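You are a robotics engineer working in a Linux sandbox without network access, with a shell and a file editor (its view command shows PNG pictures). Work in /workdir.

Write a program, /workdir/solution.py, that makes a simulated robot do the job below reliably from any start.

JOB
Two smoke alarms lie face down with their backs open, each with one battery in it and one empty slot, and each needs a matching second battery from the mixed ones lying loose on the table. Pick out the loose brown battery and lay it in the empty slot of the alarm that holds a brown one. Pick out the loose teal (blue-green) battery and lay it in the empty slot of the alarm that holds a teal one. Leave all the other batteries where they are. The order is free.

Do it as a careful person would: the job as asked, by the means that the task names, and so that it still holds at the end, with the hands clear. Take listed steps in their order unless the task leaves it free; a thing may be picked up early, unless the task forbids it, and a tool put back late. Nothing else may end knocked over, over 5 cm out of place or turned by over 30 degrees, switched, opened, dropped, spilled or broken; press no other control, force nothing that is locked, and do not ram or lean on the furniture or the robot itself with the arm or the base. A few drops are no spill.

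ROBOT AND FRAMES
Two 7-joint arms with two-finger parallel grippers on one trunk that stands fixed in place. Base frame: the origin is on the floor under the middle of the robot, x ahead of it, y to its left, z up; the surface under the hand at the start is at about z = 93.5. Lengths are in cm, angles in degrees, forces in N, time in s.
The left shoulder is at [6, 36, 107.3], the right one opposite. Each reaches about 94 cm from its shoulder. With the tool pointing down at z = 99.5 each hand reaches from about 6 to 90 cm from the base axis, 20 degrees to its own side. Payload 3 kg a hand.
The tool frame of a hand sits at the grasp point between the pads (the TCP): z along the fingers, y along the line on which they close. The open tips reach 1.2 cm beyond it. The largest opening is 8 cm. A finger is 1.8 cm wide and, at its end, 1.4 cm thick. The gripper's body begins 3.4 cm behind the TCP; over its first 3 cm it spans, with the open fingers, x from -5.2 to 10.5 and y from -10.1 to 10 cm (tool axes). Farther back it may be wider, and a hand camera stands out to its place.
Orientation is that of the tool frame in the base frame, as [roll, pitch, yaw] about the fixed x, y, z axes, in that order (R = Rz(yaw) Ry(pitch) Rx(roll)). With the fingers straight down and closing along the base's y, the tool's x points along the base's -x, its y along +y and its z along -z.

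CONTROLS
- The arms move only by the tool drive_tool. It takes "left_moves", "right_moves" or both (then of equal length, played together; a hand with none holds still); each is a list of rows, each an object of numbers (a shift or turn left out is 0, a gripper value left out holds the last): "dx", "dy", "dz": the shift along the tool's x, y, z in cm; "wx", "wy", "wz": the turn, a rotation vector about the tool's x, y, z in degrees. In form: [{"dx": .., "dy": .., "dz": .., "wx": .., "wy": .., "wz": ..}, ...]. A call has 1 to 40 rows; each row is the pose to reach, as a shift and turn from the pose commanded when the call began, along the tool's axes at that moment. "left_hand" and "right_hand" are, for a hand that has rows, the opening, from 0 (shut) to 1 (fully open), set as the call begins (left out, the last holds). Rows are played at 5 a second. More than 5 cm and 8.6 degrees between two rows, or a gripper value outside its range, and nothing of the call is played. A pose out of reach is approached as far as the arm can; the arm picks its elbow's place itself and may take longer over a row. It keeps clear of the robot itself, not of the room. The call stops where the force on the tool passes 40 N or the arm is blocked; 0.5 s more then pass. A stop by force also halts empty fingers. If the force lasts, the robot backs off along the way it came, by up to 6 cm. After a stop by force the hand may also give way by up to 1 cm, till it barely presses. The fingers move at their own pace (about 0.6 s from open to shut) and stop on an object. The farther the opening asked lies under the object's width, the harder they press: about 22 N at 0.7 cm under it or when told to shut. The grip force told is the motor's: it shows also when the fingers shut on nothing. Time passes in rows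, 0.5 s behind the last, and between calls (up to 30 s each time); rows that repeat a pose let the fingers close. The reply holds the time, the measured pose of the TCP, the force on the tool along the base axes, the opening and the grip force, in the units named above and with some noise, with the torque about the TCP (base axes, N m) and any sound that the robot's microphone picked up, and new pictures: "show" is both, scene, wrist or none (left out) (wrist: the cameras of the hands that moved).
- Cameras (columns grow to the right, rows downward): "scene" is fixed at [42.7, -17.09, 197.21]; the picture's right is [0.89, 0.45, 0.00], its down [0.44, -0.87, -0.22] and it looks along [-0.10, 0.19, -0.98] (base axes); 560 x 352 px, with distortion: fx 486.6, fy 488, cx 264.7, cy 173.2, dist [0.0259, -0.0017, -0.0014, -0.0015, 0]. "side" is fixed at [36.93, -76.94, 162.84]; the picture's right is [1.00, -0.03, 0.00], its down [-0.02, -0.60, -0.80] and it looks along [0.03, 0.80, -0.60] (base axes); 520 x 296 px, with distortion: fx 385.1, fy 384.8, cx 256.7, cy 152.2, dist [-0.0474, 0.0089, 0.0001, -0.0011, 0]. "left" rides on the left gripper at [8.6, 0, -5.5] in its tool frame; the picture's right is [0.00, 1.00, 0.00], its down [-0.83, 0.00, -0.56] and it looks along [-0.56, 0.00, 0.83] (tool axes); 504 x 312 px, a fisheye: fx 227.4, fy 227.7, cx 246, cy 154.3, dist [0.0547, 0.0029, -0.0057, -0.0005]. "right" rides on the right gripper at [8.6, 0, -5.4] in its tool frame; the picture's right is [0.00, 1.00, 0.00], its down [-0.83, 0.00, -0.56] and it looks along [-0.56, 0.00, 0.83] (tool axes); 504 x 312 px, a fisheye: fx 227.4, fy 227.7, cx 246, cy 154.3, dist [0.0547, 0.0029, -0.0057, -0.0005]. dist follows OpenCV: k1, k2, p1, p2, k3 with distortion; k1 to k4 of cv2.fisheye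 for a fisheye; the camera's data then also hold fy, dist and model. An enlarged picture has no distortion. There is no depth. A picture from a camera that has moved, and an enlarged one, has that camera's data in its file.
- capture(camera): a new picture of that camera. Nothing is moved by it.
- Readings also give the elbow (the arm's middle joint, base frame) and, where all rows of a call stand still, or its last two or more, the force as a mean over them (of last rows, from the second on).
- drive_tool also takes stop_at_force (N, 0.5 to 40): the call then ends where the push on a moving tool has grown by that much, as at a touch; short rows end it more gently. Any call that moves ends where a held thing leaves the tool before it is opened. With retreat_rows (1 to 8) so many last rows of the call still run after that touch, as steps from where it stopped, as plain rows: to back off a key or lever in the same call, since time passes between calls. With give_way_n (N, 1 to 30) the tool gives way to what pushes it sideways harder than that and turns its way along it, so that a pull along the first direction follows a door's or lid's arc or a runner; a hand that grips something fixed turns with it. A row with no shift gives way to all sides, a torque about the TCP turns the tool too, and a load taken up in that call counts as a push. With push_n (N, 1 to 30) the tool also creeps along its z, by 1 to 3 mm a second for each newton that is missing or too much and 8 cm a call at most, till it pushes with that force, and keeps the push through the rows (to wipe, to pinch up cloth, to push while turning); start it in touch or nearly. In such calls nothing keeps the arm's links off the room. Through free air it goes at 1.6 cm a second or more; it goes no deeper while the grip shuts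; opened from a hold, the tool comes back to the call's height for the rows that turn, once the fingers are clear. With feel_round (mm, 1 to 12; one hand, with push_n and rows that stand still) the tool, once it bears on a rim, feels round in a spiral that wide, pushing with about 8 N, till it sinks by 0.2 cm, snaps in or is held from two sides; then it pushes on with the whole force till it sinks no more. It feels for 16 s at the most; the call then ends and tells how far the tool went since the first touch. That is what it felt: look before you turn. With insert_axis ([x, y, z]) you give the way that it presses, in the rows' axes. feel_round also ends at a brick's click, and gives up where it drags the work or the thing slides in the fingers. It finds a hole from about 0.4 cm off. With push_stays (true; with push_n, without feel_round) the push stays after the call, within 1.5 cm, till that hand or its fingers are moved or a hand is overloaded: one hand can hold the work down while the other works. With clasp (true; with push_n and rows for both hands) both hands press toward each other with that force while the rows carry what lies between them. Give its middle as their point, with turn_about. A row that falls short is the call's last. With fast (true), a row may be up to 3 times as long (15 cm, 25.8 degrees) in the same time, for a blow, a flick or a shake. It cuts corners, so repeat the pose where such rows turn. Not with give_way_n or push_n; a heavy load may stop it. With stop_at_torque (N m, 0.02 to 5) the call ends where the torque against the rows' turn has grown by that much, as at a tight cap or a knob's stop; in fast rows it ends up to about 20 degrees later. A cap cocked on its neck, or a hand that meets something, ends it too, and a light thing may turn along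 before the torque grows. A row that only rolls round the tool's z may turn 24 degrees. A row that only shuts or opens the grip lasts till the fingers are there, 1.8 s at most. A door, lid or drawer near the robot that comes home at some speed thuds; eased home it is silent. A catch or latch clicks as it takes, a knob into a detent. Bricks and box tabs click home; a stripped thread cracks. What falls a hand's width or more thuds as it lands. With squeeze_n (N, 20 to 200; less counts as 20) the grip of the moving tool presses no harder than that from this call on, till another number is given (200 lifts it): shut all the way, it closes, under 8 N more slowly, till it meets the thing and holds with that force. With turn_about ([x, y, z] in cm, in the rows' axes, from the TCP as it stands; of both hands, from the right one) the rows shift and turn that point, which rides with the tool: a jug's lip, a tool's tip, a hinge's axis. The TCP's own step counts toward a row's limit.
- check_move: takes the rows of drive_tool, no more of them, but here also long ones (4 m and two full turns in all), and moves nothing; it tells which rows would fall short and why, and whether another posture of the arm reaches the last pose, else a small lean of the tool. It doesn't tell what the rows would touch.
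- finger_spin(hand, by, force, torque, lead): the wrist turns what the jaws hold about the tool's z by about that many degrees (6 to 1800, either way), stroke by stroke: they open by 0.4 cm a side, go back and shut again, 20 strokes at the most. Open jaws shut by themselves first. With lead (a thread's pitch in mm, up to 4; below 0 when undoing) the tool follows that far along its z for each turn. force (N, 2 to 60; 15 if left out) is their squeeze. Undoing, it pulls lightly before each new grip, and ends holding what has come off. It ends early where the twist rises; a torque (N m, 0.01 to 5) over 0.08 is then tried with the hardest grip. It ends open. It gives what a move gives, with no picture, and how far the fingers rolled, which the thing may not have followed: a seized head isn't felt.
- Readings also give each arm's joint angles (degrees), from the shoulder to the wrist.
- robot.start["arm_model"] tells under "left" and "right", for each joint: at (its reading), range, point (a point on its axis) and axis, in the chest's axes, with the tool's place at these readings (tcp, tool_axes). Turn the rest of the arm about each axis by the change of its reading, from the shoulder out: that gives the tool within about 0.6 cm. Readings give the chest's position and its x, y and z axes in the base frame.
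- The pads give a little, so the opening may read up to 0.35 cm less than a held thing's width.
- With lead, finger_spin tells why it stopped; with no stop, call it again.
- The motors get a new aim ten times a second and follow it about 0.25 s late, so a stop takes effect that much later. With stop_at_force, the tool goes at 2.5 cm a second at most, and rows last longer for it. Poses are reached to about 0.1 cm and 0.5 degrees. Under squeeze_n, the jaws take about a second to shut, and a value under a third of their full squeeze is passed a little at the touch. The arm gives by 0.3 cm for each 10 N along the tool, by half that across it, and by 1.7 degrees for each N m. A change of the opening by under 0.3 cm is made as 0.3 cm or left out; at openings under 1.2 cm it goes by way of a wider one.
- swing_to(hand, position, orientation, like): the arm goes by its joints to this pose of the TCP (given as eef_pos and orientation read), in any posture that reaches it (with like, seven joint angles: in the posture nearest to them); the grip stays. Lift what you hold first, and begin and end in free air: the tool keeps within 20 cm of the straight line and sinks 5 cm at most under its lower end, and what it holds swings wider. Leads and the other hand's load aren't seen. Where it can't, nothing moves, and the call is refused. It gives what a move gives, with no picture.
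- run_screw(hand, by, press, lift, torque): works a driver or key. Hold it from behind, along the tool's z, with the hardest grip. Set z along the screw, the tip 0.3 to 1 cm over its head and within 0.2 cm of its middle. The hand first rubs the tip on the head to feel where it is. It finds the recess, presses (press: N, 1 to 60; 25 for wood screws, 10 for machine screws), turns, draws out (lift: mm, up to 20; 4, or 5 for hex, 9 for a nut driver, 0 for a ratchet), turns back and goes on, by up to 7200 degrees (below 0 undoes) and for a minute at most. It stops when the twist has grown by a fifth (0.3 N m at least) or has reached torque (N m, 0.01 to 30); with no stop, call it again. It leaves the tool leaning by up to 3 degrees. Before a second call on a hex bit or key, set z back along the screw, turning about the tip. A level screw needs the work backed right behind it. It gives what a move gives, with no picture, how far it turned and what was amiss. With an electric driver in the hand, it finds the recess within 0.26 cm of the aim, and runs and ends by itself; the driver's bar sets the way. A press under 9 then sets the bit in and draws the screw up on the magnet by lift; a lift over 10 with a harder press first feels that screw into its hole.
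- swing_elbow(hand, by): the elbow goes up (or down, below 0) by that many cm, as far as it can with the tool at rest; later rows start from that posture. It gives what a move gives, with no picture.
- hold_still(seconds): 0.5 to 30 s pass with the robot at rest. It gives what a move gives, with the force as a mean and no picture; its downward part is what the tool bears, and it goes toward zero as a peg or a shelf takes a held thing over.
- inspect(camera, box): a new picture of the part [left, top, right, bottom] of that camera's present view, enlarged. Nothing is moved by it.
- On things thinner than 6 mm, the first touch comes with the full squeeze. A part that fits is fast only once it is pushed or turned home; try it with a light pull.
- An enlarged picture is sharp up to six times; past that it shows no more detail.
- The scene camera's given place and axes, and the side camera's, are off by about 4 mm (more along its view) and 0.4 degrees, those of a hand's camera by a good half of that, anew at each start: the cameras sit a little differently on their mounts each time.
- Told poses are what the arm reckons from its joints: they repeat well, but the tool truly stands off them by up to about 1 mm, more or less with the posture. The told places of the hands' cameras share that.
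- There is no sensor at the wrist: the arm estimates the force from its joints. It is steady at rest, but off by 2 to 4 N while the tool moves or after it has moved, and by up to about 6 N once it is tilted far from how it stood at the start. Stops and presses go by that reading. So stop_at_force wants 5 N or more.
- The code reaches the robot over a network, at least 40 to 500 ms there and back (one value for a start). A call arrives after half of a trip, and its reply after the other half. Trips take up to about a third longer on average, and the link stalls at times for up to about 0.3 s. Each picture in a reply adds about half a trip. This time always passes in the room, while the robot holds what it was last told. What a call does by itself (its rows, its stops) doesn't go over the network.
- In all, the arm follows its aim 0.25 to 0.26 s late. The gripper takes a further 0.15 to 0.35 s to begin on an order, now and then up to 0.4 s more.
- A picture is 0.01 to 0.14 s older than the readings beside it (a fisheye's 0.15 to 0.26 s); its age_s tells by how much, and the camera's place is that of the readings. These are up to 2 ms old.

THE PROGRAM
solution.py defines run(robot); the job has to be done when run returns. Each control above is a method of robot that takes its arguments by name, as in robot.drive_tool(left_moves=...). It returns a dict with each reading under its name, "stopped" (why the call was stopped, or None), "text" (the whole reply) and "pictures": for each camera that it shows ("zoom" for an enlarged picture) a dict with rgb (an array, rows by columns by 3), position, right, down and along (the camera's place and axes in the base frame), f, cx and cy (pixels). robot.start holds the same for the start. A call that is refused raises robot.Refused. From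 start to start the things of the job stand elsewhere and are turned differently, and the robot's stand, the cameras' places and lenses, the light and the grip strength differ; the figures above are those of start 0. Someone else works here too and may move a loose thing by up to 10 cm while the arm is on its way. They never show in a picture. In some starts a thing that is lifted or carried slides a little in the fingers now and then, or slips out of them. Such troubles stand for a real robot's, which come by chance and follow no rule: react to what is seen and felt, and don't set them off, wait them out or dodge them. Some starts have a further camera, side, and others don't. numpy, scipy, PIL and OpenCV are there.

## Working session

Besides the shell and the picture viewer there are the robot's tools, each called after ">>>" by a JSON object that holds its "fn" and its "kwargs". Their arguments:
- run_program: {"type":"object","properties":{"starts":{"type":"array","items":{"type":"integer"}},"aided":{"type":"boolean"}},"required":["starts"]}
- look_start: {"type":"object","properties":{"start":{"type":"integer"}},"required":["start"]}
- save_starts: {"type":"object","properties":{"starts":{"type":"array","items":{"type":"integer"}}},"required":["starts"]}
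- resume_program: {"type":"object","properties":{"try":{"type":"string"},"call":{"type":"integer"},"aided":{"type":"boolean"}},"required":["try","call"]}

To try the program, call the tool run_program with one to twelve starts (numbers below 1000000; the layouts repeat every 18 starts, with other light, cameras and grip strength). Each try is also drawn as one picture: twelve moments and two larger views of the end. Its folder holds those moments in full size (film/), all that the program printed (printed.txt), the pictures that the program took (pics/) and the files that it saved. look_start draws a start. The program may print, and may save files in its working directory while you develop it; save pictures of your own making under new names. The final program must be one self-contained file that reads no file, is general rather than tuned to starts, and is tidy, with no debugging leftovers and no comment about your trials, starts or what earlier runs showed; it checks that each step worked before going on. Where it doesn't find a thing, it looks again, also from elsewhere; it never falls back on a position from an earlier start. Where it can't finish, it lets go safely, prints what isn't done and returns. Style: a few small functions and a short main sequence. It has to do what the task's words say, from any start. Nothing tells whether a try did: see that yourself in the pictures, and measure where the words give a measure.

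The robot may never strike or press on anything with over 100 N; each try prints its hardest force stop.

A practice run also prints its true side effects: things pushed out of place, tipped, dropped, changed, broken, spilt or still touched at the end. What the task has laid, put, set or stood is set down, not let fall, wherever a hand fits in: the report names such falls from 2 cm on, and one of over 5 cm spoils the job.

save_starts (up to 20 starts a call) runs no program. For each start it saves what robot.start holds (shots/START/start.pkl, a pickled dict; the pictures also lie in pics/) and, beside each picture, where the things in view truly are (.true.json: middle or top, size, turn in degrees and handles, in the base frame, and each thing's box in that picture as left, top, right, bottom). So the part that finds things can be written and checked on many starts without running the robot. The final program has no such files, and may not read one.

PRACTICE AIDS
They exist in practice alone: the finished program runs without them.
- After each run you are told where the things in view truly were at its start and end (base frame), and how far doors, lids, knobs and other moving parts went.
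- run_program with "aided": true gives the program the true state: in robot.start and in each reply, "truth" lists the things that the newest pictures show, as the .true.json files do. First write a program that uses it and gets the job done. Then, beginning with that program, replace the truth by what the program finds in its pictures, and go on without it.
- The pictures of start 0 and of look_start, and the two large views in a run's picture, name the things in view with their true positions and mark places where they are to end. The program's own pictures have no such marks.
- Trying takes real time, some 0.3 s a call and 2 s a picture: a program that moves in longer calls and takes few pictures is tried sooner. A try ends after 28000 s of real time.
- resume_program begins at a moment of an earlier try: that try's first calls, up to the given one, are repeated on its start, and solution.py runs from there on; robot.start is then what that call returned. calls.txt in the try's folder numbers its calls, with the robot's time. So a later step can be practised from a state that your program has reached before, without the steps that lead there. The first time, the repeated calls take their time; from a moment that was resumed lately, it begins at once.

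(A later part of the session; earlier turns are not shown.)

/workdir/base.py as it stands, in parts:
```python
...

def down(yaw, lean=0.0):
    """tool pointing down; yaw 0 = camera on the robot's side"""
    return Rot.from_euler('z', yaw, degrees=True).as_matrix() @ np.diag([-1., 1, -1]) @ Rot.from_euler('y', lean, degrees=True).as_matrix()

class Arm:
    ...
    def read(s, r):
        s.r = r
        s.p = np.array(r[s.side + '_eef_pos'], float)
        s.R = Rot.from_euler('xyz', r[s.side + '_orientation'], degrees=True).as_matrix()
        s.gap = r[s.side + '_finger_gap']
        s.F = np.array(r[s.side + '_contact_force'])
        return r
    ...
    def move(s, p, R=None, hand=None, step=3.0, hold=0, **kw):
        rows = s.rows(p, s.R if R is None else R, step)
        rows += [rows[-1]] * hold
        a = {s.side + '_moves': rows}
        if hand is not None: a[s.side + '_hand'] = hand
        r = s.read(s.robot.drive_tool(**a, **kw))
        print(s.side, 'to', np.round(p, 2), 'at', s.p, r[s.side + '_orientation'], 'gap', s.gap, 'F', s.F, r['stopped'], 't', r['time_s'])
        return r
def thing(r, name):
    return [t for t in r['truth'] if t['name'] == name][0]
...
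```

View /workdir/v/a.png

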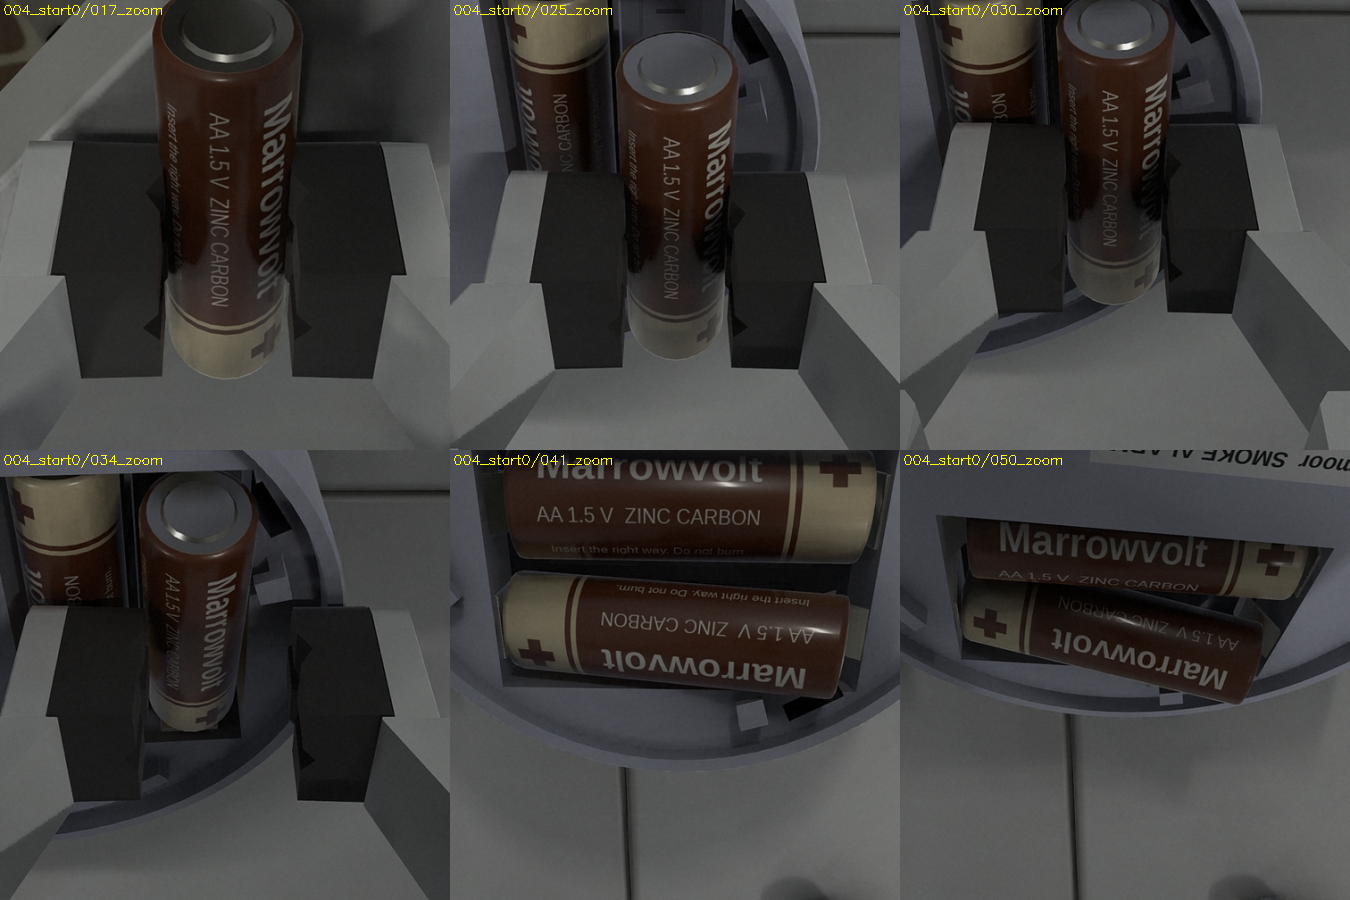

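```bash
cd /workdir; grep -E "^right to|TRUE" runs/004_start0/printed.txt | head -32; ls runs/004_start0/film
```

```text
right to [ 42 -25  97] at [ 41.91 -24.97  97.02] [-180.0, -0.1, 179.9] gap 0.0 F [-0.2  0.3  1.8] None t 2.9
right to [ 42.  -25.   95.3] at [ 42.06 -25.03  95.34] [-180.0, -0.1, -180.0] gap 0.0 F [-0.6 -0.6  1.8] None t 4.4
right to [ 42.  -25.   94.2] at [ 42.09 -25.03  94.73] [-180.0, -0.1, -180.0] gap 0.0 F [-0.5 -0.4  2.1] stopped in row 9 (right hand): the force on the tool changed by as much as was asked; the commanded pose now lies on the row's line, as far along as the tool got t 7.2
right to [ 42 -25 101] at [ 41.93 -24.97 101.01] [-180.0, 0.1, -180.0] gap 0.0 F [0.  0.1 1.2] None t 8.7
right to [ 50.  -16.5 101. ] at [ 49.97 -16.49 101.02] [-179.9, -0.1, -180.0] gap 0.0 F [-0.3  0.5  2.2] None t 10.4
right to [ 50.  -16.5  99.6] at [ 50.01 -16.48  99.59] [-180.0, 0.1, -180.0] gap 0.0 F [-0.6  0.7  1.6] None t 11.9
right to [ 50.  -16.5  98.4] at [ 49.96 -16.45  98.96] [-180.0, 0.0, -180.0] gap 0.0 F [-0.8  0.1  3.2] stopped in row 10 (right hand): the force on the tool changed by as much as was asked; the commanded pose now lies on the row's line, as far along as the tool got t 14.7
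right to [ 50.  -16.5 104. ] at [ 49.99 -16.53 103.97] [-180.0, 0.1, -180.0] gap 2.4 F [-1.2 -0.1  2.1] None t 16.6
right to [ 27.7  -3.9 104. ] at [ 27.72  -3.96 104.01] [179.7, 0.0, 129.1] gap 2.4 F [0.1 0.5 2.1] None t 19.3
right to [27.7 -3.9 97. ] at [27.62 -3.96 97.02] [-179.9, 0.1, 129.1] gap 2.4 F [-0.9 -0.4  2.1] None t 20.8
right to [27.7 -3.9 95.1] at [27.73 -3.85 95.07] [-179.9, 0.1, 129.1] gap 2.4 F [-0.6  0.4  1.6] None t 22.7
right to [27.7 -3.9 95.1] at [27.74 -3.87 95.17] [180.0, -0.3, 128.8] gap 1.3 F [-1.4 -0.3  2. ] None t 24.8
right to [ 27.7  -3.9 101. ] at [ 27.69  -3.89 100.97] [-180.0, 0.2, 129.2] gap 1.3 F [-0.6  0.7  1. ] None t 27.8
   TRUE alarm four outer battery [27.7, -3.9, 100.0] -51.0 1 None
   TRUE alarm four outer battery slot spring [47.5, -12.1, 96.9] None None -0.0
   TRUE number four smoke alarm [50.0, -15.0, 95.8] -90.0 0 None
right to [ 50.05 -12.1  101.  ] at [ 50.06 -12.25 100.98] [-179.9, -0.1, 179.7] gap 1.3 F [0.1 0.3 0.8] None t 31.6
right to [ 50.05 -12.1  100.  ] at [ 49.98 -12.01  99.96] [-179.9, -0.1, -179.8] gap 1.3 F [-0.2  0.8  1. ] None t 33.0
   TRUE alarm four outer battery [50.0, -12.0, 98.9] 0.0 1 None
   TRUE alarm four outer battery slot spring [47.5, -12.1, 96.9] None None -0.0
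   TRUE number four smoke alarm [50.0, -15.0, 95.8] -90.0 0 None
right to [ 50.05 -12.1   99.  ] at [ 50.09 -12.13  99.06] [179.8, 0.3, -179.9] gap 1.3 F [-0.6  0.7  2.7] None t 37.6
   TRUE alarm four outer battery [50.1, -12.1, 98.0] 0.0 1 None
   TRUE alarm four outer battery slot spring [47.6, -12.3, 96.7] None None -0.0
   TRUE number four smoke alarm [50.1, -15.3, 96.1] -90.0 8 None
right to [ 50.09 -12.13  99.11] at [ 50.11 -12.12  99.09] [-179.9, -0.1, 179.6] gap 1.91 F [-0.1  0.4  2.5] None t 41.1
   TRUE alarm four outer battery [50.3, -12.4, 97.4] -3.0 22 None
   TRUE alarm four outer battery slot spring [47.6, -12.5, 96.9] None None -0.0
   TRUE number four smoke alarm [50.1, -15.5, 96.0] -91.0 4 None
right to [ 50.05 -12.1  102.  ] at [ 49.96 -12.13 101.95] [-179.9, -0.1, -179.8] gap 1.91 F [-0.1  0.1  1. ] None t 44.0
right to [ 50.1  -7.  102. ] at [ 50.14  -6.93 102.05] [-180.0, 0.2, -89.9] gap 0.0 F [-0.1 -0.3  1.4] None t 47.7
   TRUE alarm four outer battery [50.2, -12.6, 97.5] -2.0 23 None
00_0s.png
01_7s.png
02_15s.png
03_21s.png
04_26s.png
05_32s.png
06_32s.png
07_38s.png
08_43s.png
09_48s.png
10_56s.png
11_61s.png
```

View /workdir/runs/004_start0/film.png

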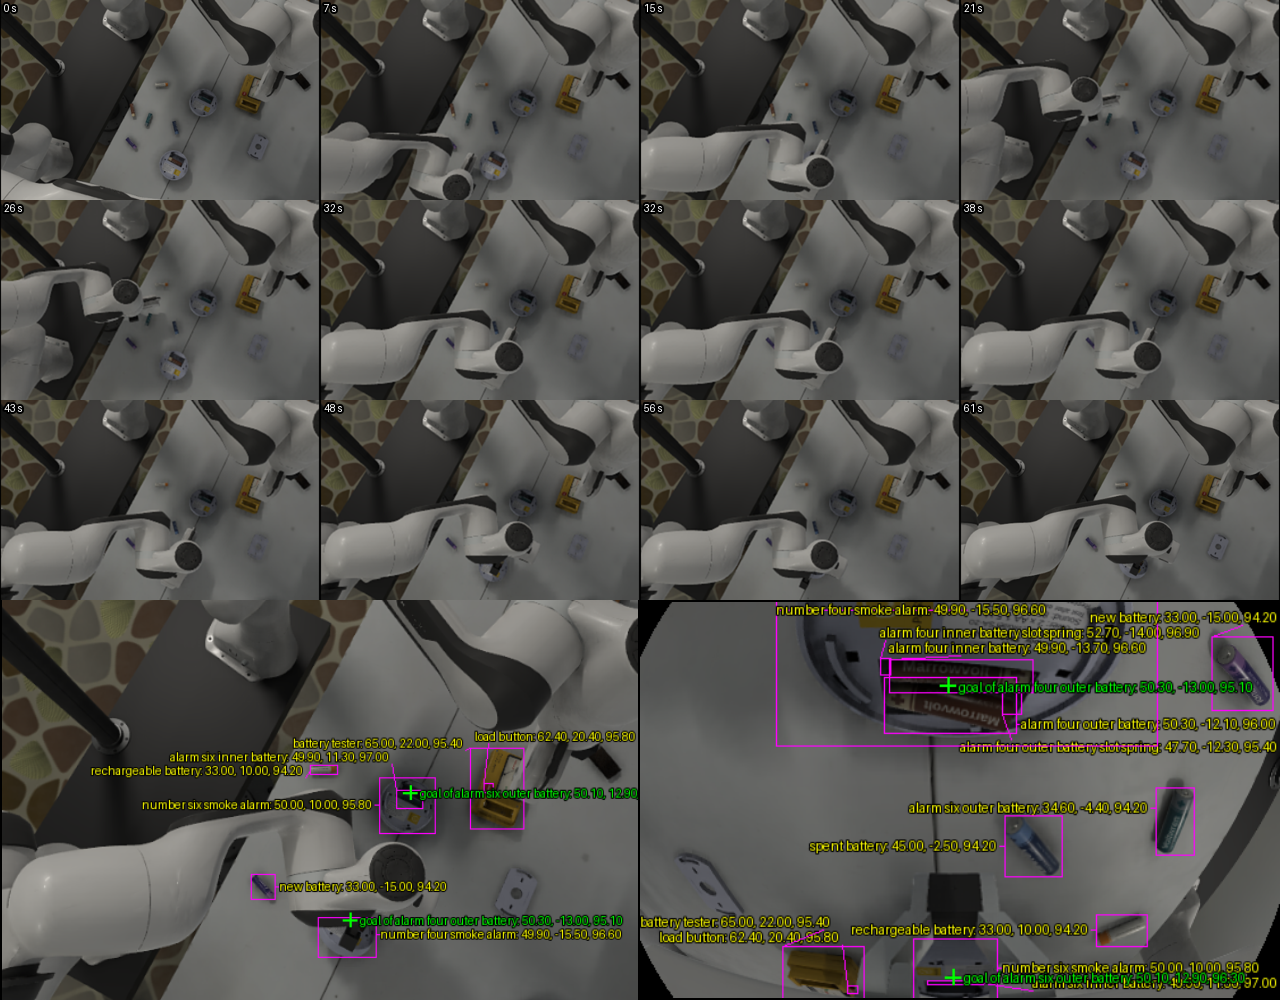

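```bash
cd /workdir; cat > base2.py <<'E'
from base import *
E
python3 - <<'E'
s=open('/workdir/base.py').read()
s=s.replace("def down(yaw, lean=0.0):","def down(yaw, lean=0.0, roll=0.0):").replace("Rot.from_euler('y', lean, degrees=True).as_matrix()\n","Rot.from_euler('YX', [lean, roll], degrees=True).as_matrix()\n")
s=s.replace("        print(s.side, 'to'","        if VERB: print(s.side, 'to'").replace("def down(","VERB = False\ndef down(",1)
s+='''
def exact(arm, p, R):
    for k in range(4):
        arm.move(p, R, hold=1)
        e = np.linalg.norm(arm.p - p)
        if e < 0.035: break
    return '%d:%.2f' % (k, e)
def turn_to(arm, p, yaw):
    """go to p, turning to yaw the way that joint 7 allows"""
    now = np.degrees(np.arctan2(-arm.R[1, 0], -arm.R[0, 0]))
    sgn = 1 if arm.side == 'left' else -1
    j = arm.r[arm.side + '_joint angles'][6]
    d = (yaw - now + 180) % 360 - 180
    d = min((d, d - 360, d + 360), key=lambda d: abs(j + sgn * d + 45))
    if abs(d) > 120:
        arm.move((arm.p + p) / 2, down(now + d / 2))
    arm.move(p, down(yaw))
'''
open('/workdir/base.py','w').write(s)
E
cat > exp.py <<'E'
def tell(arm, names, tag):
    r = arm.robot.capture(camera=arm.side)
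    T = {t['name']: t for t in r['truth']}
    b, a, sp = T[names[0]], T.get(names[2]), T.get(names[1], {})
    print('  ', tag, 'batt-alarm', np.round(np.array(b['centre']) - a['centre'], 1), 'yaw', b['yaw'], 'tilt', b['tilt'], '| spring', sp.get('now'), '| alarm', a['centre'], a['yaw'], a['tilt'], '| F', arm.F[2], 'z', arm.p[2])
    return np.array(b['centre']), np.array(a['centre'])
def run(robot):
    rng = np.random.default_rng(int(robot.start['left_eef_pos'][0] * 100))
    arms = {s: Arm(robot, s) for s in ('left', 'right')}
    home = {'left': [42, 45, 122], 'right': [42, -45, 122]}
    for s in arms: arms[s].move(home[s], down(0))
    for num in ('four', 'six'):
        names = [f'alarm {num} outer battery', f'alarm {num} outer battery slot spring', f'number {num} smoke alarm']
        st = robot.capture(camera='scene')
        b = thing(st, names[0]); c = np.array(b['centre']); yaw = b['yaw']
        slot = np.array(thing(st, f'alarm {num} outer battery slot')['top']); ac = slot + [-0.1, -2.9, 1.5]
        A = arms['left' if c[1] + ac[1] > 0 else 'right']
        tilt, du = PICK(rng)
        az = np.degrees(np.arctan2(c[1] - (36 if A.side == 'left' else -36), c[0] - 6))
        mid = az + (-45 if A.side == 'left' else 45)
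        flip = 180 if abs((yaw - mid + 180) % 360 - 180) > 150 else 0
        sg = -1 if flip else 1
        a = np.array([np.cos(np.radians(yaw)), np.sin(np.radians(yaw)), 0])
        off = 0.9 if tilt else 0
        g = c - off * a
        turn_to(A, np.r_[g[:2], 106], yaw + flip)
        A.move(np.r_[g[:2], 97.5], down(yaw + flip), hand=0.3)
        e = exact(A, np.r_[g[:2], 95.1], down(yaw + flip))
        inhand = A.R.T @ (c - A.p)
        A.move(A.p, A.R, hand=0, hold=5)
        A.move(np.r_[g[:2], 101.5], down(yaw + flip), step=1.5)
        turn_to(A, np.r_[slot[:2], 101.5], flip)
        print(num, A.side, 'flip', flip, 'tilt', tilt, 'du', du, 'gap', A.gap, e)
        R = down(flip, -sg * tilt)
        ax = R @ [-sg, 0, 0]
        t = np.radians(tilt)
        z = 98.32 + 1.2 * np.cos(t) + 0.9 * np.sin(t)
        p = np.r_[(ac + [du, 2.9, 0] - R @ inhand)[:2], z]
        A.move(p + [0, 0, 1.5], R)
        e = exact(A, p, R)
        tell(A, names, 'held ' + e + str(np.round(ax, 2)))
        A.move(A.p, A.R, hand=0.235, hold=3)
        A.move(A.p + [0, 0, 2], A.R)
        A.move([ac[0] + 2 * sg, ac[1], 103], down(flip), hand=0.5)
        bc, ac2 = tell(A, names, 'dropped')
        ac = np.r_[ac2[:2], 97.8]
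        # press: finger one over the battery, finger two on the deck
        def pose(roll, sink):
            R = Rot.from_euler('x', roll, degrees=True).as_matrix() @ down(flip)
            pivot = ac + [-1.0, -1.9 - 0.7, -sink]
            return pivot - R @ [0, -sg * 2.7, 1.2] + [0, 0.1, 0], R
        A.move(pose(16, -1.5)[0], pose(16, 0)[1])
        A.move(*pose(16, -0.1), hold=1)
        rows = []
        for k in range(1, 19):
            rows.append(A.rows(*pose(16 - k, 0.02 * k))[-1])
        for k in range(1, 6):
            rows.append(A.rows(*pose(-2, 0.36 + 0.07 * k))[-1])
        rows += [rows[-1]] * 2
        r = A.read(robot.drive_tool(**{A.side + '_moves': rows}, stop_at_force=30))
        tell(A, names, 'pressed %s' % r['stopped'])
        A.move(A.p + [0, 0, 4], A.R, step=1)
        A.move([ac[0] + 2 * sg, ac[1], 103], down(flip), hand=0.5)
        tell(A, names, 'end')
        A.move(A.p + [0, 0, 8], A.R)
        turn_to(A, np.array(home[A.side]), 0)
E
(cat base.py; echo "def PICK(rng): return (0, 0.0) if rng.random() < 0.5 else (20, 0.0)"; cat exp.py) > solution.py
```

```text
(no output)
```

>>> {"fn": "run_program", "kwargs": {"starts": [0,1], "aided": true}}

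```text
start 0: the program ran to its end; ended at 107 s after 61 calls; force stops 0; side effects: none; picture: runs/005_start0/film.png
truly, at the start (base frame, cm): alarm four outer battery middle [27.7, -3.9, 94.2], turned -51.0 degrees; alarm four outer battery slot top [50.1, -12.1, 96.3], turned -90.0 degrees; alarm six outer battery middle [34.6, -4.4, 94.2], turned -83.0 degrees; alarm six outer battery slot top [50.1, 12.9, 96.3], turned -90.0 degrees; load button middle [62.4, 20.4, 95.8], slid to -0.0 (shut 0.0, open 0.2); battery tester middle [65.0, 22.0, 95.4], turned -86.0 degrees; alarm six inner battery middle [49.9, 11.3, 97.0], turned -180.0 degrees; alarm six outer battery slot spring middle [47.5, 12.9, 96.9], slid to -0.0 (shut 0.0, open 0.4); alarm back plate middle [60.0, -33.0, 93.8], turned -90.0 degrees; number six smoke alarm middle [50.0, 10.0, 95.8], turned -90.0 degrees; number five smoke alarm middle [77.0, -36.5, 96.0], turned -78.0 degrees; new battery box left clip middle [73.4, -52.1, 97.9], turned to -0.0 degrees (shut 0.0, open 95.0); number four smoke alarm middle [50.0, -15.0, 95.8], turned -90.0 degrees; alarm four inner battery middle [49.9, -13.7, 97.0], turned -180.0 degrees; alarm five test button middle [80.8, -35.0, 96.2], slid to -0.0 (shut 0.0, open 0.1); alarm back plate middle [75.0, 5.0, 93.8], turned -90.0 degrees
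truly, at the end (base frame, cm): alarm four outer battery middle [50.3, -12.0, 97.4], turned 0.0 degrees; alarm four outer battery slot top [50.3, -12.0, 96.3], turned -90.0 degrees; alarm six outer battery middle [50.4, 13.0, 97.0], turned -1.0 degrees; alarm six outer battery slot top [50.4, 13.0, 96.3], turned -91.0 degrees; pen middle [58.0, 47.0, 94.0], turned -78.0 degrees; alarm back plate middle [60.0, -33.0, 93.8], turned -90.0 degrees; empty battery carton middle [65.5, 53.5, 95.0], turned -76.0 degrees; test record pad middle [59.0, 65.0, 93.8], turned -87.0 degrees; number four smoke alarm middle [50.1, -14.9, 95.8], turned -90.0 degrees; alarm four inner battery middle [50.0, -13.6, 97.0], turned 180.0 degrees; load button middle [62.4, 20.4, 95.8], slid to -0.0 (shut 0.0, open 0.2); new battery middle [33.0, -15.0, 94.2], turned -20.0 degrees; new battery middle [72.5, -54.9, 94.5], turned 3.0 degrees; new battery box lid middle [73.7, -60.7, 98.7], turned -87.0 degrees; new battery middle [72.1, -56.4, 94.5], turned 3.0 degrees; battery tester middle [65.0, 22.0, 95.4], turned -86.0 degrees
truly, parts that move: load button slides from 0 (shut) to 2 (open) mm: -0 at the start, -0 to -0 on the way, -0 at the end; alarm six outer battery slot spring slides from 0 (shut) to 4 (open) mm: -0 at the start, -0 to 2.2 on the way, 2.1 at the end; new battery box left clip turns from 0 (shut) to 95 (open) degrees: -0 at the start, -0 to -0 on the way, -0 at the end; alarm five test button slides from 0 (shut) to 1 (open) mm: -0 at the start, -0 to -0 on the way, -0 at the end; alarm four outer battery slot spring slides from 0 (shut) to 4 (open) mm: -0 at the start, -0 to 1.5 on the way, 1.4 at the end; new battery box front clip turns from 0 (shut) to 95 (open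) degrees: -0 at the start, -0 to -0 on the way, -0 at the end
four right flip 180 tilt 0 du 0.0 gap 1.3 3:0.04
   held 3:0.04[ 1. -0.  0.] batt-alarm [0.1 2.9 2.6] yaw 0.0 tilt 1 | spring -0.0 | alarm [50.0, -15.0, 95.8] -90.0 0 | F 1.1 z 99.48
   dropped batt-alarm [0.2 2.9 2.1] yaw -1.0 tilt 1 | spring -0.0 | alarm [50.0, -15.0, 95.8] -90.0 0 | F 0.6 z 102.94
   pressed None batt-alarm [0.2 2.9 1.4] yaw 0.0 tilt 10 | spring 0.15 | alarm [50.1, -14.7, 95.9] -91.0 3 | F 24.4 z 99.26
   end batt-alarm [0.2 2.9 1.6] yaw 0.0 tilt 12 | spring 0.14 | alarm [50.1, -14.9, 95.8] -90.0 0 | F 1.1 z 102.96
six left flip 0 tilt 0 du 0.0 gap 1.3 2:0.02
   held 3:0.02[1. 0. 0.] batt-alarm [0.  2.9 2.7] yaw 0.0 tilt 1 | spring -0.0 | alarm [50.0, 10.0, 95.8] -90.0 0 | F -0.6 z 99.53
   dropped batt-alarm [0.1 2.9 1.7] yaw 0.0 tilt 12 | spring -0.0 | alarm [50.0, 10.0, 95.8] -90.0 0 | F 0.2 z 103.07
   pressed None batt-alarm [0.2 2.9 1.1] yaw -1.0 tilt 1 | spring 0.22 | alarm [50.2, 10.1, 95.9] -91.0 1 | F 15.6 z 98.93
   end batt-alarm [0.2 2.9 1.2] yaw -1.0 tilt 0 | spring 0.21 | alarm [50.2, 10.1, 95.8] -91.0 0 | F 0.1 z 103.02

start 1: the program ran to its end; ended at 100 s after 58 calls; force stops 0; side effects: none; picture: runs/005_start1/film.png
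truly, at the start (base frame, cm): alarm four outer battery middle [39.6, 10.6, 94.2], turned 48.0 degrees; alarm four outer battery slot top [50.1, -12.1, 96.3], turned -90.0 degrees; alarm six outer battery middle [52.3, 19.7, 94.2], turned 2.0 degrees; alarm six outer battery slot top [50.1, 12.9, 96.3], turned -90.0 degrees; load button middle [62.4, 20.4, 95.8], slid to -0.0 (shut 0.0, open 0.2); alarm six inner battery middle [49.9, 11.3, 97.0], turned -180.0 degrees; battery tester middle [65.0, 22.0, 95.4], turned -86.0 degrees; number six smoke alarm middle [50.0, 10.0, 95.8], turned -90.0 degrees; alarm four inner battery middle [49.9, -13.7, 97.0], turned -180.0 degrees; number four smoke alarm middle [50.0, -15.0, 95.8], turned -90.0 degrees; spent battery middle [45.0, -2.5, 94.2], turned -50.0 degrees; pen middle [58.0, 47.0, 94.0], turned -78.0 degrees; rechargeable battery middle [33.0, 10.0, 94.2], turned 30.0 degrees; new battery middle [33.0, -15.0, 94.2], turned -20.0 degrees; paint brush middle [76.0, 38.0, 94.3], turned -28.0 degrees; empty battery carton middle [65.5, 53.5, 95.0], turned -76.0 degrees
truly, at the end (base frame, cm): alarm four outer battery middle [50.1, -12.1, 97.0], turned -1.0 degrees; alarm four outer battery slot top [50.1, -12.1, 96.3], turned -91.0 degrees; alarm six outer battery middle [50.2, 12.8, 97.0], turned 0.0 degrees; alarm six outer battery slot top [50.2, 12.8, 96.3], turned -90.0 degrees; pen middle [58.0, 47.0, 94.0], turned -78.0 degrees; alarm back plate middle [60.0, -33.0, 93.8], turned -90.0 degrees; empty battery carton middle [65.5, 53.5, 95.0], turned -76.0 degrees; new battery box front clip middle [68.1, -61.0, 97.9], turned to -0.0 degrees (shut 0.0, open 95.0); number four smoke alarm middle [50.0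, -15.0, 95.8], turned -91.0 degrees; new battery box left clip middle [73.3, -52.1, 97.9], turned to -0.0 degrees (shut 0.0, open 95.0); alarm four inner battery middle [49.8, -13.7, 97.0], turned 179.0 degrees; load button middle [62.4, 20.4, 95.8], slid to -0.0 (shut 0.0, open 0.2); alarm four inner battery slot spring middle [52.7, -13.7, 96.9], slid to 0.2 (shut 0.0, open 0.4); new battery middle [33.0, -15.0, 94.2], turned -20.0 degrees; new battery middle [72.5, -54.9, 94.5], turned 3.0 degrees; new battery box lid middle [73.7, -60.8, 98.7], turned -87.0 degrees
truly, parts that move: load button slides from 0 (shut) to 2 (open) mm: -0 at the start, -0 to -0 on the way, -0 at the end; new battery box front clip turns from 0 (shut) to 95 (open) degrees: -0 at the start, -0 to -0 on the way, -0 at the end; new battery box left clip turns from 0 (shut) to 95 (open) degrees: -0 at the start, -0 to -0 on the way, -0 at the end; alarm four outer battery slot spring slides from 0 (shut) to 4 (open) mm: -0 at the start, -0 to 2.2 on the way, 2.2 at the end; alarm six outer battery slot spring slides from 0 (shut) to 4 (open) mm: -0 at the start, -0 to 2.2 on the way, 2.2 at the end; alarm four inner battery slot spring slides from 0 (shut) to 4 (open) mm: 2 at the start, 2 to 2 on the way, 2 at the end
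four right flip 0 tilt 0 du 0.0 gap 1.3 3:0.04
   held 1:0.03[1. 0. 0.] batt-alarm [0.  3.  2.9] yaw 0.0 tilt 2 | spring None | alarm [50.0, -15.0, 95.8] -90.0 0 | F 1.1 z 99.52
   dropped batt-alarm [0.1 3.  1.9] yaw 0.0 tilt 6 | spring -0.0 | alarm [50.0, -15.0, 95.8] -90.0 0 | F -0.2 z 103.03
   pressed None batt-alarm [0.2 2.9 1.1] yaw -2.0 tilt 1 | spring None | alarm [50.0, -14.9, 95.9] -91.0 1 | F 17.1 z 98.97
   end batt-alarm [0.1 2.9 1.2] yaw -1.0 tilt 0 | spring None | alarm [50.0, -15.0, 95.8] -91.0 0 | F 0.1 z 102.94
six left flip 0 tilt 0 du 0.0 gap 1.3 3:0.07
   held 3:0.05[1. 0. 0.] batt-alarm [0.  3.  2.8] yaw 0.0 tilt 1 | spring None | alarm [50.0, 9.9, 95.8] -90.0 0 | F -0.3 z 99.5
   dropped batt-alarm [0.2 2.9 1.7] yaw -1.0 tilt 12 | spring -0.0 | alarm [50.0, 9.9, 95.8] -90.0 0 | F -0.4 z 103.06
   pressed None batt-alarm [0.2 2.9 1.1] yaw 0.0 tilt 1 | spring None | alarm [50.1, 9.9, 95.9] -90.0 1 | F 19.5 z 99.03
   end batt-alarm [0.1 2.9 1.2] yaw 0.0 tilt 0 | spring None | alarm [50.1, 9.9, 95.8] -90.0 0 | F 1.5 z 102.96
```

```bash
cd /workdir; ls runs
```

```text
002_start0
003_start0
004_start0
005_start0
005_start1
```

```bash
cd /workdir; (cat base.py; cat <<'E'
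CNT = [0]
def PICK(rng):
    k = KEY[0] * 2 + CNT[0]; CNT[0] += 1
    return 20, [-0.3, 0.3, -0.15, 0.15, 0.0, 0.45][k]
KEY = [0]
E
sed 's/^    rng = .*/    rng = None; KEY[0] = {47: 0, 58: 1, 55: 2}[int(robot.start["left_eef_pos"][0])]/' exp.py) > solution.py
```

```text
(no output)
```

>>> {"fn": "run_program", "kwargs": {"starts": [2,3,4], "aided": true}}

```text
start 2: the program ran to its end; ended at 83 s after 58 calls; force stops 0; side effects: none; picture: runs/006_start2/film.png
truly, at the start (base frame, cm): alarm four outer battery middle [40.2, -34.6, 94.2], turned -96.0 degrees; alarm four outer battery slot top [55.1, -17.1, 96.3], turned -90.0 degrees; alarm six outer battery middle [35.7, -7.5, 94.2], turned -56.0 degrees; alarm six outer battery slot top [55.1, 7.9, 96.3], turned -90.0 degrees; alarm six inner battery middle [54.9, 6.3, 97.0], turned -180.0 degrees; number six smoke alarm middle [55.0, 5.0, 95.8], turned -90.0 degrees; rechargeable battery middle [38.0, 5.0, 94.2], turned 30.0 degrees; number four smoke alarm middle [55.0, -20.0, 95.8], turned -90.0 degrees; alarm four inner battery middle [54.9, -18.7, 97.0], turned -180.0 degrees; new battery middle [38.0, -20.0, 94.2], turned -20.0 degrees; spent battery middle [50.0, -7.5, 94.2], turned -50.0 degrees; alarm back plate middle [65.0, -38.0, 93.8], turned -90.0 degrees; load button middle [67.4, 15.4, 95.8], slid to -0.0 (shut 0.0, open 0.2); battery tester middle [70.0, 17.0, 95.4], turned -86.0 degrees; alarm back plate middle [80.0, 0.0, 93.8], turned -90.0 degrees
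truly, at the end (base frame, cm): alarm four outer battery middle [55.5, -17.4, 97.7], turned -5.0 degrees; alarm four outer battery slot top [55.3, -17.1, 96.3], turned -90.0 degrees; alarm six outer battery middle [55.5, 8.1, 97.7], turned 2.0 degrees; alarm six outer battery slot top [55.3, 8.0, 96.3], turned -90.0 degrees; pen middle [63.0, 42.0, 94.0], turned -78.0 degrees; alarm back plate middle [65.0, -38.0, 93.8], turned -90.0 degrees; new battery middle [38.0, -20.0, 94.2], turned -20.0 degrees; number four smoke alarm middle [55.2, -20.0, 95.8], turned -90.0 degrees; alarm four inner battery middle [55.1, -18.7, 97.0], turned -180.0 degrees; test record pad middle [64.0, 60.0, 93.8], turned -87.0 degrees; empty battery carton middle [70.5, 48.5, 95.0], turned -76.0 degrees; new battery box front clip middle [73.1, -66.0, 97.9], turned to -0.0 degrees (shut 0.0, open 95.0)
truly, parts that move: load button slides from 0 (shut) to 2 (open) mm: -0 at the start, -0 to -0 on the way, -0 at the end; new battery box front clip turns from 0 (shut) to 95 (open) degrees: -0 at the start, -0 to -0 on the way, -0 at the end; alarm four outer battery slot spring slides from 0 (shut) to 4 (open) mm: -0 at the start, -0 to -0 on the way, -0 at the end; alarm six outer battery slot spring slides from 0 (shut) to 4 (open) mm: -0 at the start, -0 to -0 on the way, -0 at the end
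four right flip 0 tilt 20 du -0.3 gap 1.29 3:0.03
   held 1:0.03[0.94 0.   0.34] batt-alarm [-0.2  3.   3.5] yaw 0.0 tilt 20 | spring None | alarm [55.0, -20.0, 95.8] -90.0 0 | F 0.2 z 99.75
   dropped batt-alarm [0.3 2.6 1.9] yaw -5.0 tilt 70 | spring -0.0 | alarm [55.0, -20.0, 95.8] -90.0 0 | F -0.1 z 103.08
   pressed None batt-alarm [0.3 2.8 1.6] yaw -4.0 tilt 66 | spring None | alarm [55.2, -19.8, 96.0] -90.0 6 | F 23.7 z 99.41
   end batt-alarm [0.3 2.6 1.9] yaw -5.0 tilt 70 | spring -0.0 | alarm [55.2, -20.0, 95.8] -90.0 0 | F -1.2 z 103.02
six right flip 0 tilt 20 du 0.3 gap 1.29 3:0.07
   held 3:0.07[0.94 0.   0.34] batt-alarm [0.4 3.  3.4] yaw 0.0 tilt 20 | spring None | alarm [55.0, 5.0, 95.8] -90.0 0 | F 1.0 z 99.69
   dropped batt-alarm [0.4 3.  1.9] yaw 2.0 tilt 18 | spring -0.0 | alarm [55.0, 5.0, 95.8] -91.0 0 | F -0.7 z 102.96
   pressed None batt-alarm [0.4 3.1 1.6] yaw 3.0 tilt 18 | spring None | alarm [55.1, 5.3, 96.0] -90.0 5 | F 21.7 z 99.33
   end batt-alarm [0.4 3.  1.9] yaw 2.0 tilt 18 | spring -0.0 | alarm [55.1, 5.1, 95.8] -90.0 0 | F -0.1 z 102.99

start 3: the program ran to its end; ended at 106 s after 63 calls; force stops 0; side effects: none; picture: runs/006_start3/film.png
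truly, at the start (base frame, cm): alarm four outer battery middle [54.7, -19.6, 94.2], turned 156.0 degrees; alarm four outer battery slot top [45.1, -17.1, 96.3], turned -90.0 degrees; alarm six outer battery middle [37.3, -0.7, 94.2], turned 85.0 degrees; alarm six outer battery slot top [45.1, 7.9, 96.3], turned -90.0 degrees; load button middle [57.4, 15.4, 95.8], slid to -0.0 (shut 0.0, open 0.2); battery tester middle [60.0, 17.0, 95.4], turned -86.0 degrees; number four smoke alarm middle [45.0, -20.0, 95.8], turned -90.0 degrees; alarm four inner battery middle [44.9, -18.7, 97.0], turned -180.0 degrees; alarm six inner battery middle [44.9, 6.3, 97.0], turned -180.0 degrees; alarm four outer battery slot spring middle [42.5, -17.1, 96.9], slid to -0.0 (shut 0.0, open 0.4); number six smoke alarm middle [45.0, 5.0, 95.8], turned -90.0 degrees; alarm six outer battery slot spring middle [42.5, 7.9, 96.9], slid to -0.0 (shut 0.0, open 0.4); alarm back plate middle [55.0, -38.0, 93.8], turned -90.0 degrees; alarm back plate middle [70.0, 0.0, 93.8], turned -90.0 degrees; new battery middle [28.0, -20.0, 94.2], turned -20.0 degrees; spent battery middle [40.0, -7.5, 94.2], turned -50.0 degrees
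truly, at the end (base frame, cm): alarm four outer battery middle [45.5, -17.1, 97.7], turned -1.0 degrees; alarm four outer battery slot top [45.2, -17.1, 96.3], turned -89.0 degrees; alarm six outer battery middle [45.4, 8.0, 97.7], turned 0.0 degrees; alarm six outer battery slot top [45.2, 7.9, 96.3], turned -89.0 degrees; pen middle [53.0, 42.0, 94.0], turned -78.0 degrees; alarm back plate middle [55.0, -38.0, 93.8], turned -90.0 degrees; empty battery carton middle [60.5, 48.5, 95.0], turned -76.0 degrees; test record pad middle [54.0, 60.0, 93.8], turned -87.0 degrees; number four smoke alarm middle [45.2, -20.0, 95.8], turned -89.0 degrees; alarm four inner battery middle [45.0, -18.7, 97.0], turned -179.0 degrees; alarm four outer battery slot spring middle [42.6, -17.2, 96.9], slid to -0.0 (shut 0.0, open 0.4); new battery box left clip middle [68.4, -57.1, 97.9], turned to -0.0 degrees (shut 0.0, open 95.0); new battery box front clip middle [63.1, -66.0, 97.9], turned to -0.0 degrees (shut 0.0, open 95.0); rechargeable battery middle [69.0, 46.0, 94.2], turned -11.0 degrees; new battery middle [28.0, -20.0, 94.2], turned -20.0 degrees; rechargeable battery middle [70.5, 49.5, 94.2], turned -2.0 degrees
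truly, parts that move: load button slides from 0 (shut) to 2 (open) mm: -0 at the start, -0 to -0 on the way, -0 at the end; alarm four outer battery slot spring slides from 0 (shut) to 4 (open) mm: -0 at the start, -0 to -0 on the way, -0 at the end; alarm six outer battery slot spring slides from 0 (shut) to 4 (open) mm: -0 at the start, -0 to -0 on the way, -0 at the end; new battery box left clip turns from 0 (shut) to 95 (open) degrees: -0 at the start, -0 to -0 on the way, -0 at the end; new battery box front clip turns from 0 (shut) to 95 (open) degrees: -0 at the start, -0 to -0 on the way, -0 at the end; tester cradle spring slides from 0 (shut) to 4 (open) mm: -0 at the start, -0 to -0 on the way, -0 at the end; tester needle turns from 0 (shut) to 92 (open) degrees: 0 at the start, 0 to 0 on the way, 0 at the end
four right flip 0 tilt 20 du -0.15 gap 1.29 3:0.13
   held 3:0.09[0.94 0.   0.34] batt-alarm [0.  2.8 3.3] yaw 0.0 tilt 16 | spring -0.0 | alarm [45.0, -20.0, 95.8] -90.0 0 | F -0.1 z 99.84
   dropped batt-alarm [0.4 3.  1.9] yaw 0.0 tilt 48 | spring -0.0 | alarm [45.0, -20.0, 95.8] -90.0 0 | F 1.1 z 102.99
   pressed None batt-alarm [0.3 3.  1.6] yaw 2.0 tilt 47 | spring -0.0 | alarm [45.2, -19.7, 96.0] -89.0 5 | F 25.3 z 99.44
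   end batt-alarm [0.3 2.9 1.9] yaw -1.0 tilt 47 | spring -0.0 | alarm [45.2, -20.0, 95.8] -89.0 0 | F -0.9 z 102.98
six left flip 180 tilt 20 du 0.15 gap 1.29 3:0.11
   held 3:0.05[ 0.94 -0.    0.34] batt-alarm [0.2 2.9 3.5] yaw 0.0 tilt 20 | spring None | alarm [45.0, 5.0, 95.8] -90.0 0 | F -1.6 z 99.74
   dropped batt-alarm [0.4 2.9 1.9] yaw -2.0 tilt 18 | spring -0.0 | alarm [45.0, 5.0, 95.8] -90.0 0 | F -1.9 z 102.95
   pressed None batt-alarm [0.4 2.9 1.6] yaw 0.0 tilt 18 | spring None | alarm [45.1, 5.2, 96.0] -89.0 5 | F 27.5 z 99.41
   end batt-alarm [0.3 3.  1.9] yaw 0.0 tilt 18 | spring -0.0 | alarm [45.1, 5.0, 95.8] -89.0 0 | F -1.2 z 102.91

start 4: the program ran to its end; ended at 85 s after 60 calls; force stops 0; side effects: none; picture: runs/006_start4/film.png
truly, at the start (base frame, cm): alarm four outer battery middle [56.3, -6.5, 94.2], turned -15.0 degrees; alarm four outer battery slot top [50.1, -17.1, 96.3], turned -90.0 degrees; alarm six outer battery middle [36.4, -25.2, 94.2], turned 157.0 degrees; alarm six outer battery slot top [50.1, 7.9, 96.3], turned -90.0 degrees; alarm six inner battery middle [49.9, 6.3, 97.0], turned -180.0 degrees; number six smoke alarm middle [50.0, 5.0, 95.8], turned -90.0 degrees; load button middle [62.4, 15.4, 95.8], slid to -0.0 (shut 0.0, open 0.2); battery tester middle [65.0, 17.0, 95.4], turned -86.0 degrees; alarm four inner battery middle [49.9, -18.7, 97.0], turned -180.0 degrees; number four smoke alarm middle [50.0, -20.0, 95.8], turned -90.0 degrees; spent battery middle [45.0, -7.5, 94.2], turned -50.0 degrees; alarm back plate middle [75.0, 0.0, 93.8], turned -90.0 degrees; alarm back plate middle [60.0, -38.0, 93.8], turned -90.0 degrees; rechargeable battery middle [33.0, 5.0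, 94.2], turned 30.0 degrees; new battery middle [33.0, -20.0, 94.2], turned -20.0 degrees
truly, at the end (base frame, cm): alarm four outer battery middle [50.3, -17.2, 97.7], turned 0.0 degrees; alarm four outer battery slot top [50.2, -17.1, 96.3], turned -89.0 degrees; alarm six outer battery middle [50.4, 7.7, 97.7], turned -1.0 degrees; alarm six outer battery slot top [50.3, 7.8, 96.3], turned -90.0 degrees; pen middle [58.0, 42.0, 94.0], turned -78.0 degrees; alarm back plate middle [60.0, -38.0, 93.8], turned -90.0 degrees; test record pad middle [59.0, 60.0, 93.8], turned -87.0 degrees; empty battery carton middle [65.5, 48.5, 95.0], turned -76.0 degrees; number four smoke alarm middle [50.1, -20.0, 95.8], turned -89.0 degrees; alarm four inner battery middle [49.9, -18.7, 97.0], turned -179.0 degrees; new battery middle [33.0, -20.0, 94.2], turned -20.0 degrees; new battery box front clip middle [68.1, -66.0, 97.9], turned to -0.0 degrees (shut 0.0, open 95.0); new battery box left clip middle [73.4, -57.1, 97.9], turned to -0.0 degrees (shut 0.0, open 95.0); rechargeable battery middle [74.0, 46.0, 94.2], turned -11.0 degrees; rubber stamp middle [70.0, 65.5, 97.4], turned -98.0 degrees; rechargeable battery middle [75.5, 49.5, 94.2], turned -2.0 degrees
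truly, parts that move: load button slides from 0 (shut) to 2 (open) mm: -0 at the start, -0 to -0 on the way, -0 at the end; new battery box front clip turns from 0 (shut) to 95 (open) degrees: -0 at the start, -0 to -0 on the way, -0 at the end; new battery box left clip turns from 0 (shut) to 95 (open) degrees: -0 at the start, -0 to -0 on the way, -0 at the end; alarm four outer battery slot spring slides from 0 (shut) to 4 (open) mm: -0 at the start, -0 to -0 on the way, -0 at the end; alarm six outer battery slot spring slides from 0 (shut) to 4 (open) mm: -0 at the start, -0 to -0 on the way, -0 at the end
four right flip 0 tilt 20 du 0.0 gap 1.29 3:0.07
   held 3:0.05[0.94 0.   0.34] batt-alarm [-0.1  2.8  3.4] yaw 0.0 tilt 20 | spring None | alarm [50.0, -20.0, 95.8] -90.0 0 | F -0.7 z 99.74
   dropped batt-alarm [0.2 2.9 1.9] yaw 0.0 tilt 18 | spring -0.0 | alarm [50.0, -20.0, 95.8] -90.0 0 | F -0.7 z 102.99
   pressed None batt-alarm [0.2 2.9 1.6] yaw 2.0 tilt 17 | spring None | alarm [50.1, -19.7, 96.0] -89.0 5 | F 26.8 z 99.48
   end batt-alarm [0.2 2.8 1.9] yaw 0.0 tilt 18 | spring -0.0 | alarm [50.1, -20.0, 95.8] -89.0 0 | F 0.5 z 103.04
six right flip 0 tilt 20 du 0.45 gap 1.29 3:0.06
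   held 1:0.03[0.94 0.   0.34] batt-alarm [0.4 2.8 3.4] yaw 0.0 tilt 20 | spring None | alarm [50.0, 5.0, 95.8] -90.0 0 | F 0.0 z 99.73
   dropped batt-alarm [0.3 2.8 1.9] yaw -1.0 tilt 18 | spring -0.0 | alarm [50.0, 5.0, 95.8] -90.0 0 | F -1.1 z 102.98
   pressed None batt-alarm [0.3 3.  1.6] yaw 1.0 tilt 17 | spring None | alarm [50.2, 5.2, 96.0] -90.0 5 | F 22.6 z 99.46
   end batt-alarm [0.2 2.8 1.9] yaw -1.0 tilt 18 | spring -0.0 | alarm [50.2, 4.9, 95.8] -90.0 0 | F -1.1 z 102.99
```

```bash
cd /workdir; sed -i 's/R = down(flip, -sg \* tilt)/R = down(flip, sg * tilt)/' exp.py solution.py; python3 -c "
from base import *
print(down(0,20)@[-1,0,0], down(180,-20)@[1,0,0])"
```

```text
[ 0.93969262  0.         -0.34202014] [ 9.39692621e-01 -1.15079156e-16 -3.42020143e-01]
```

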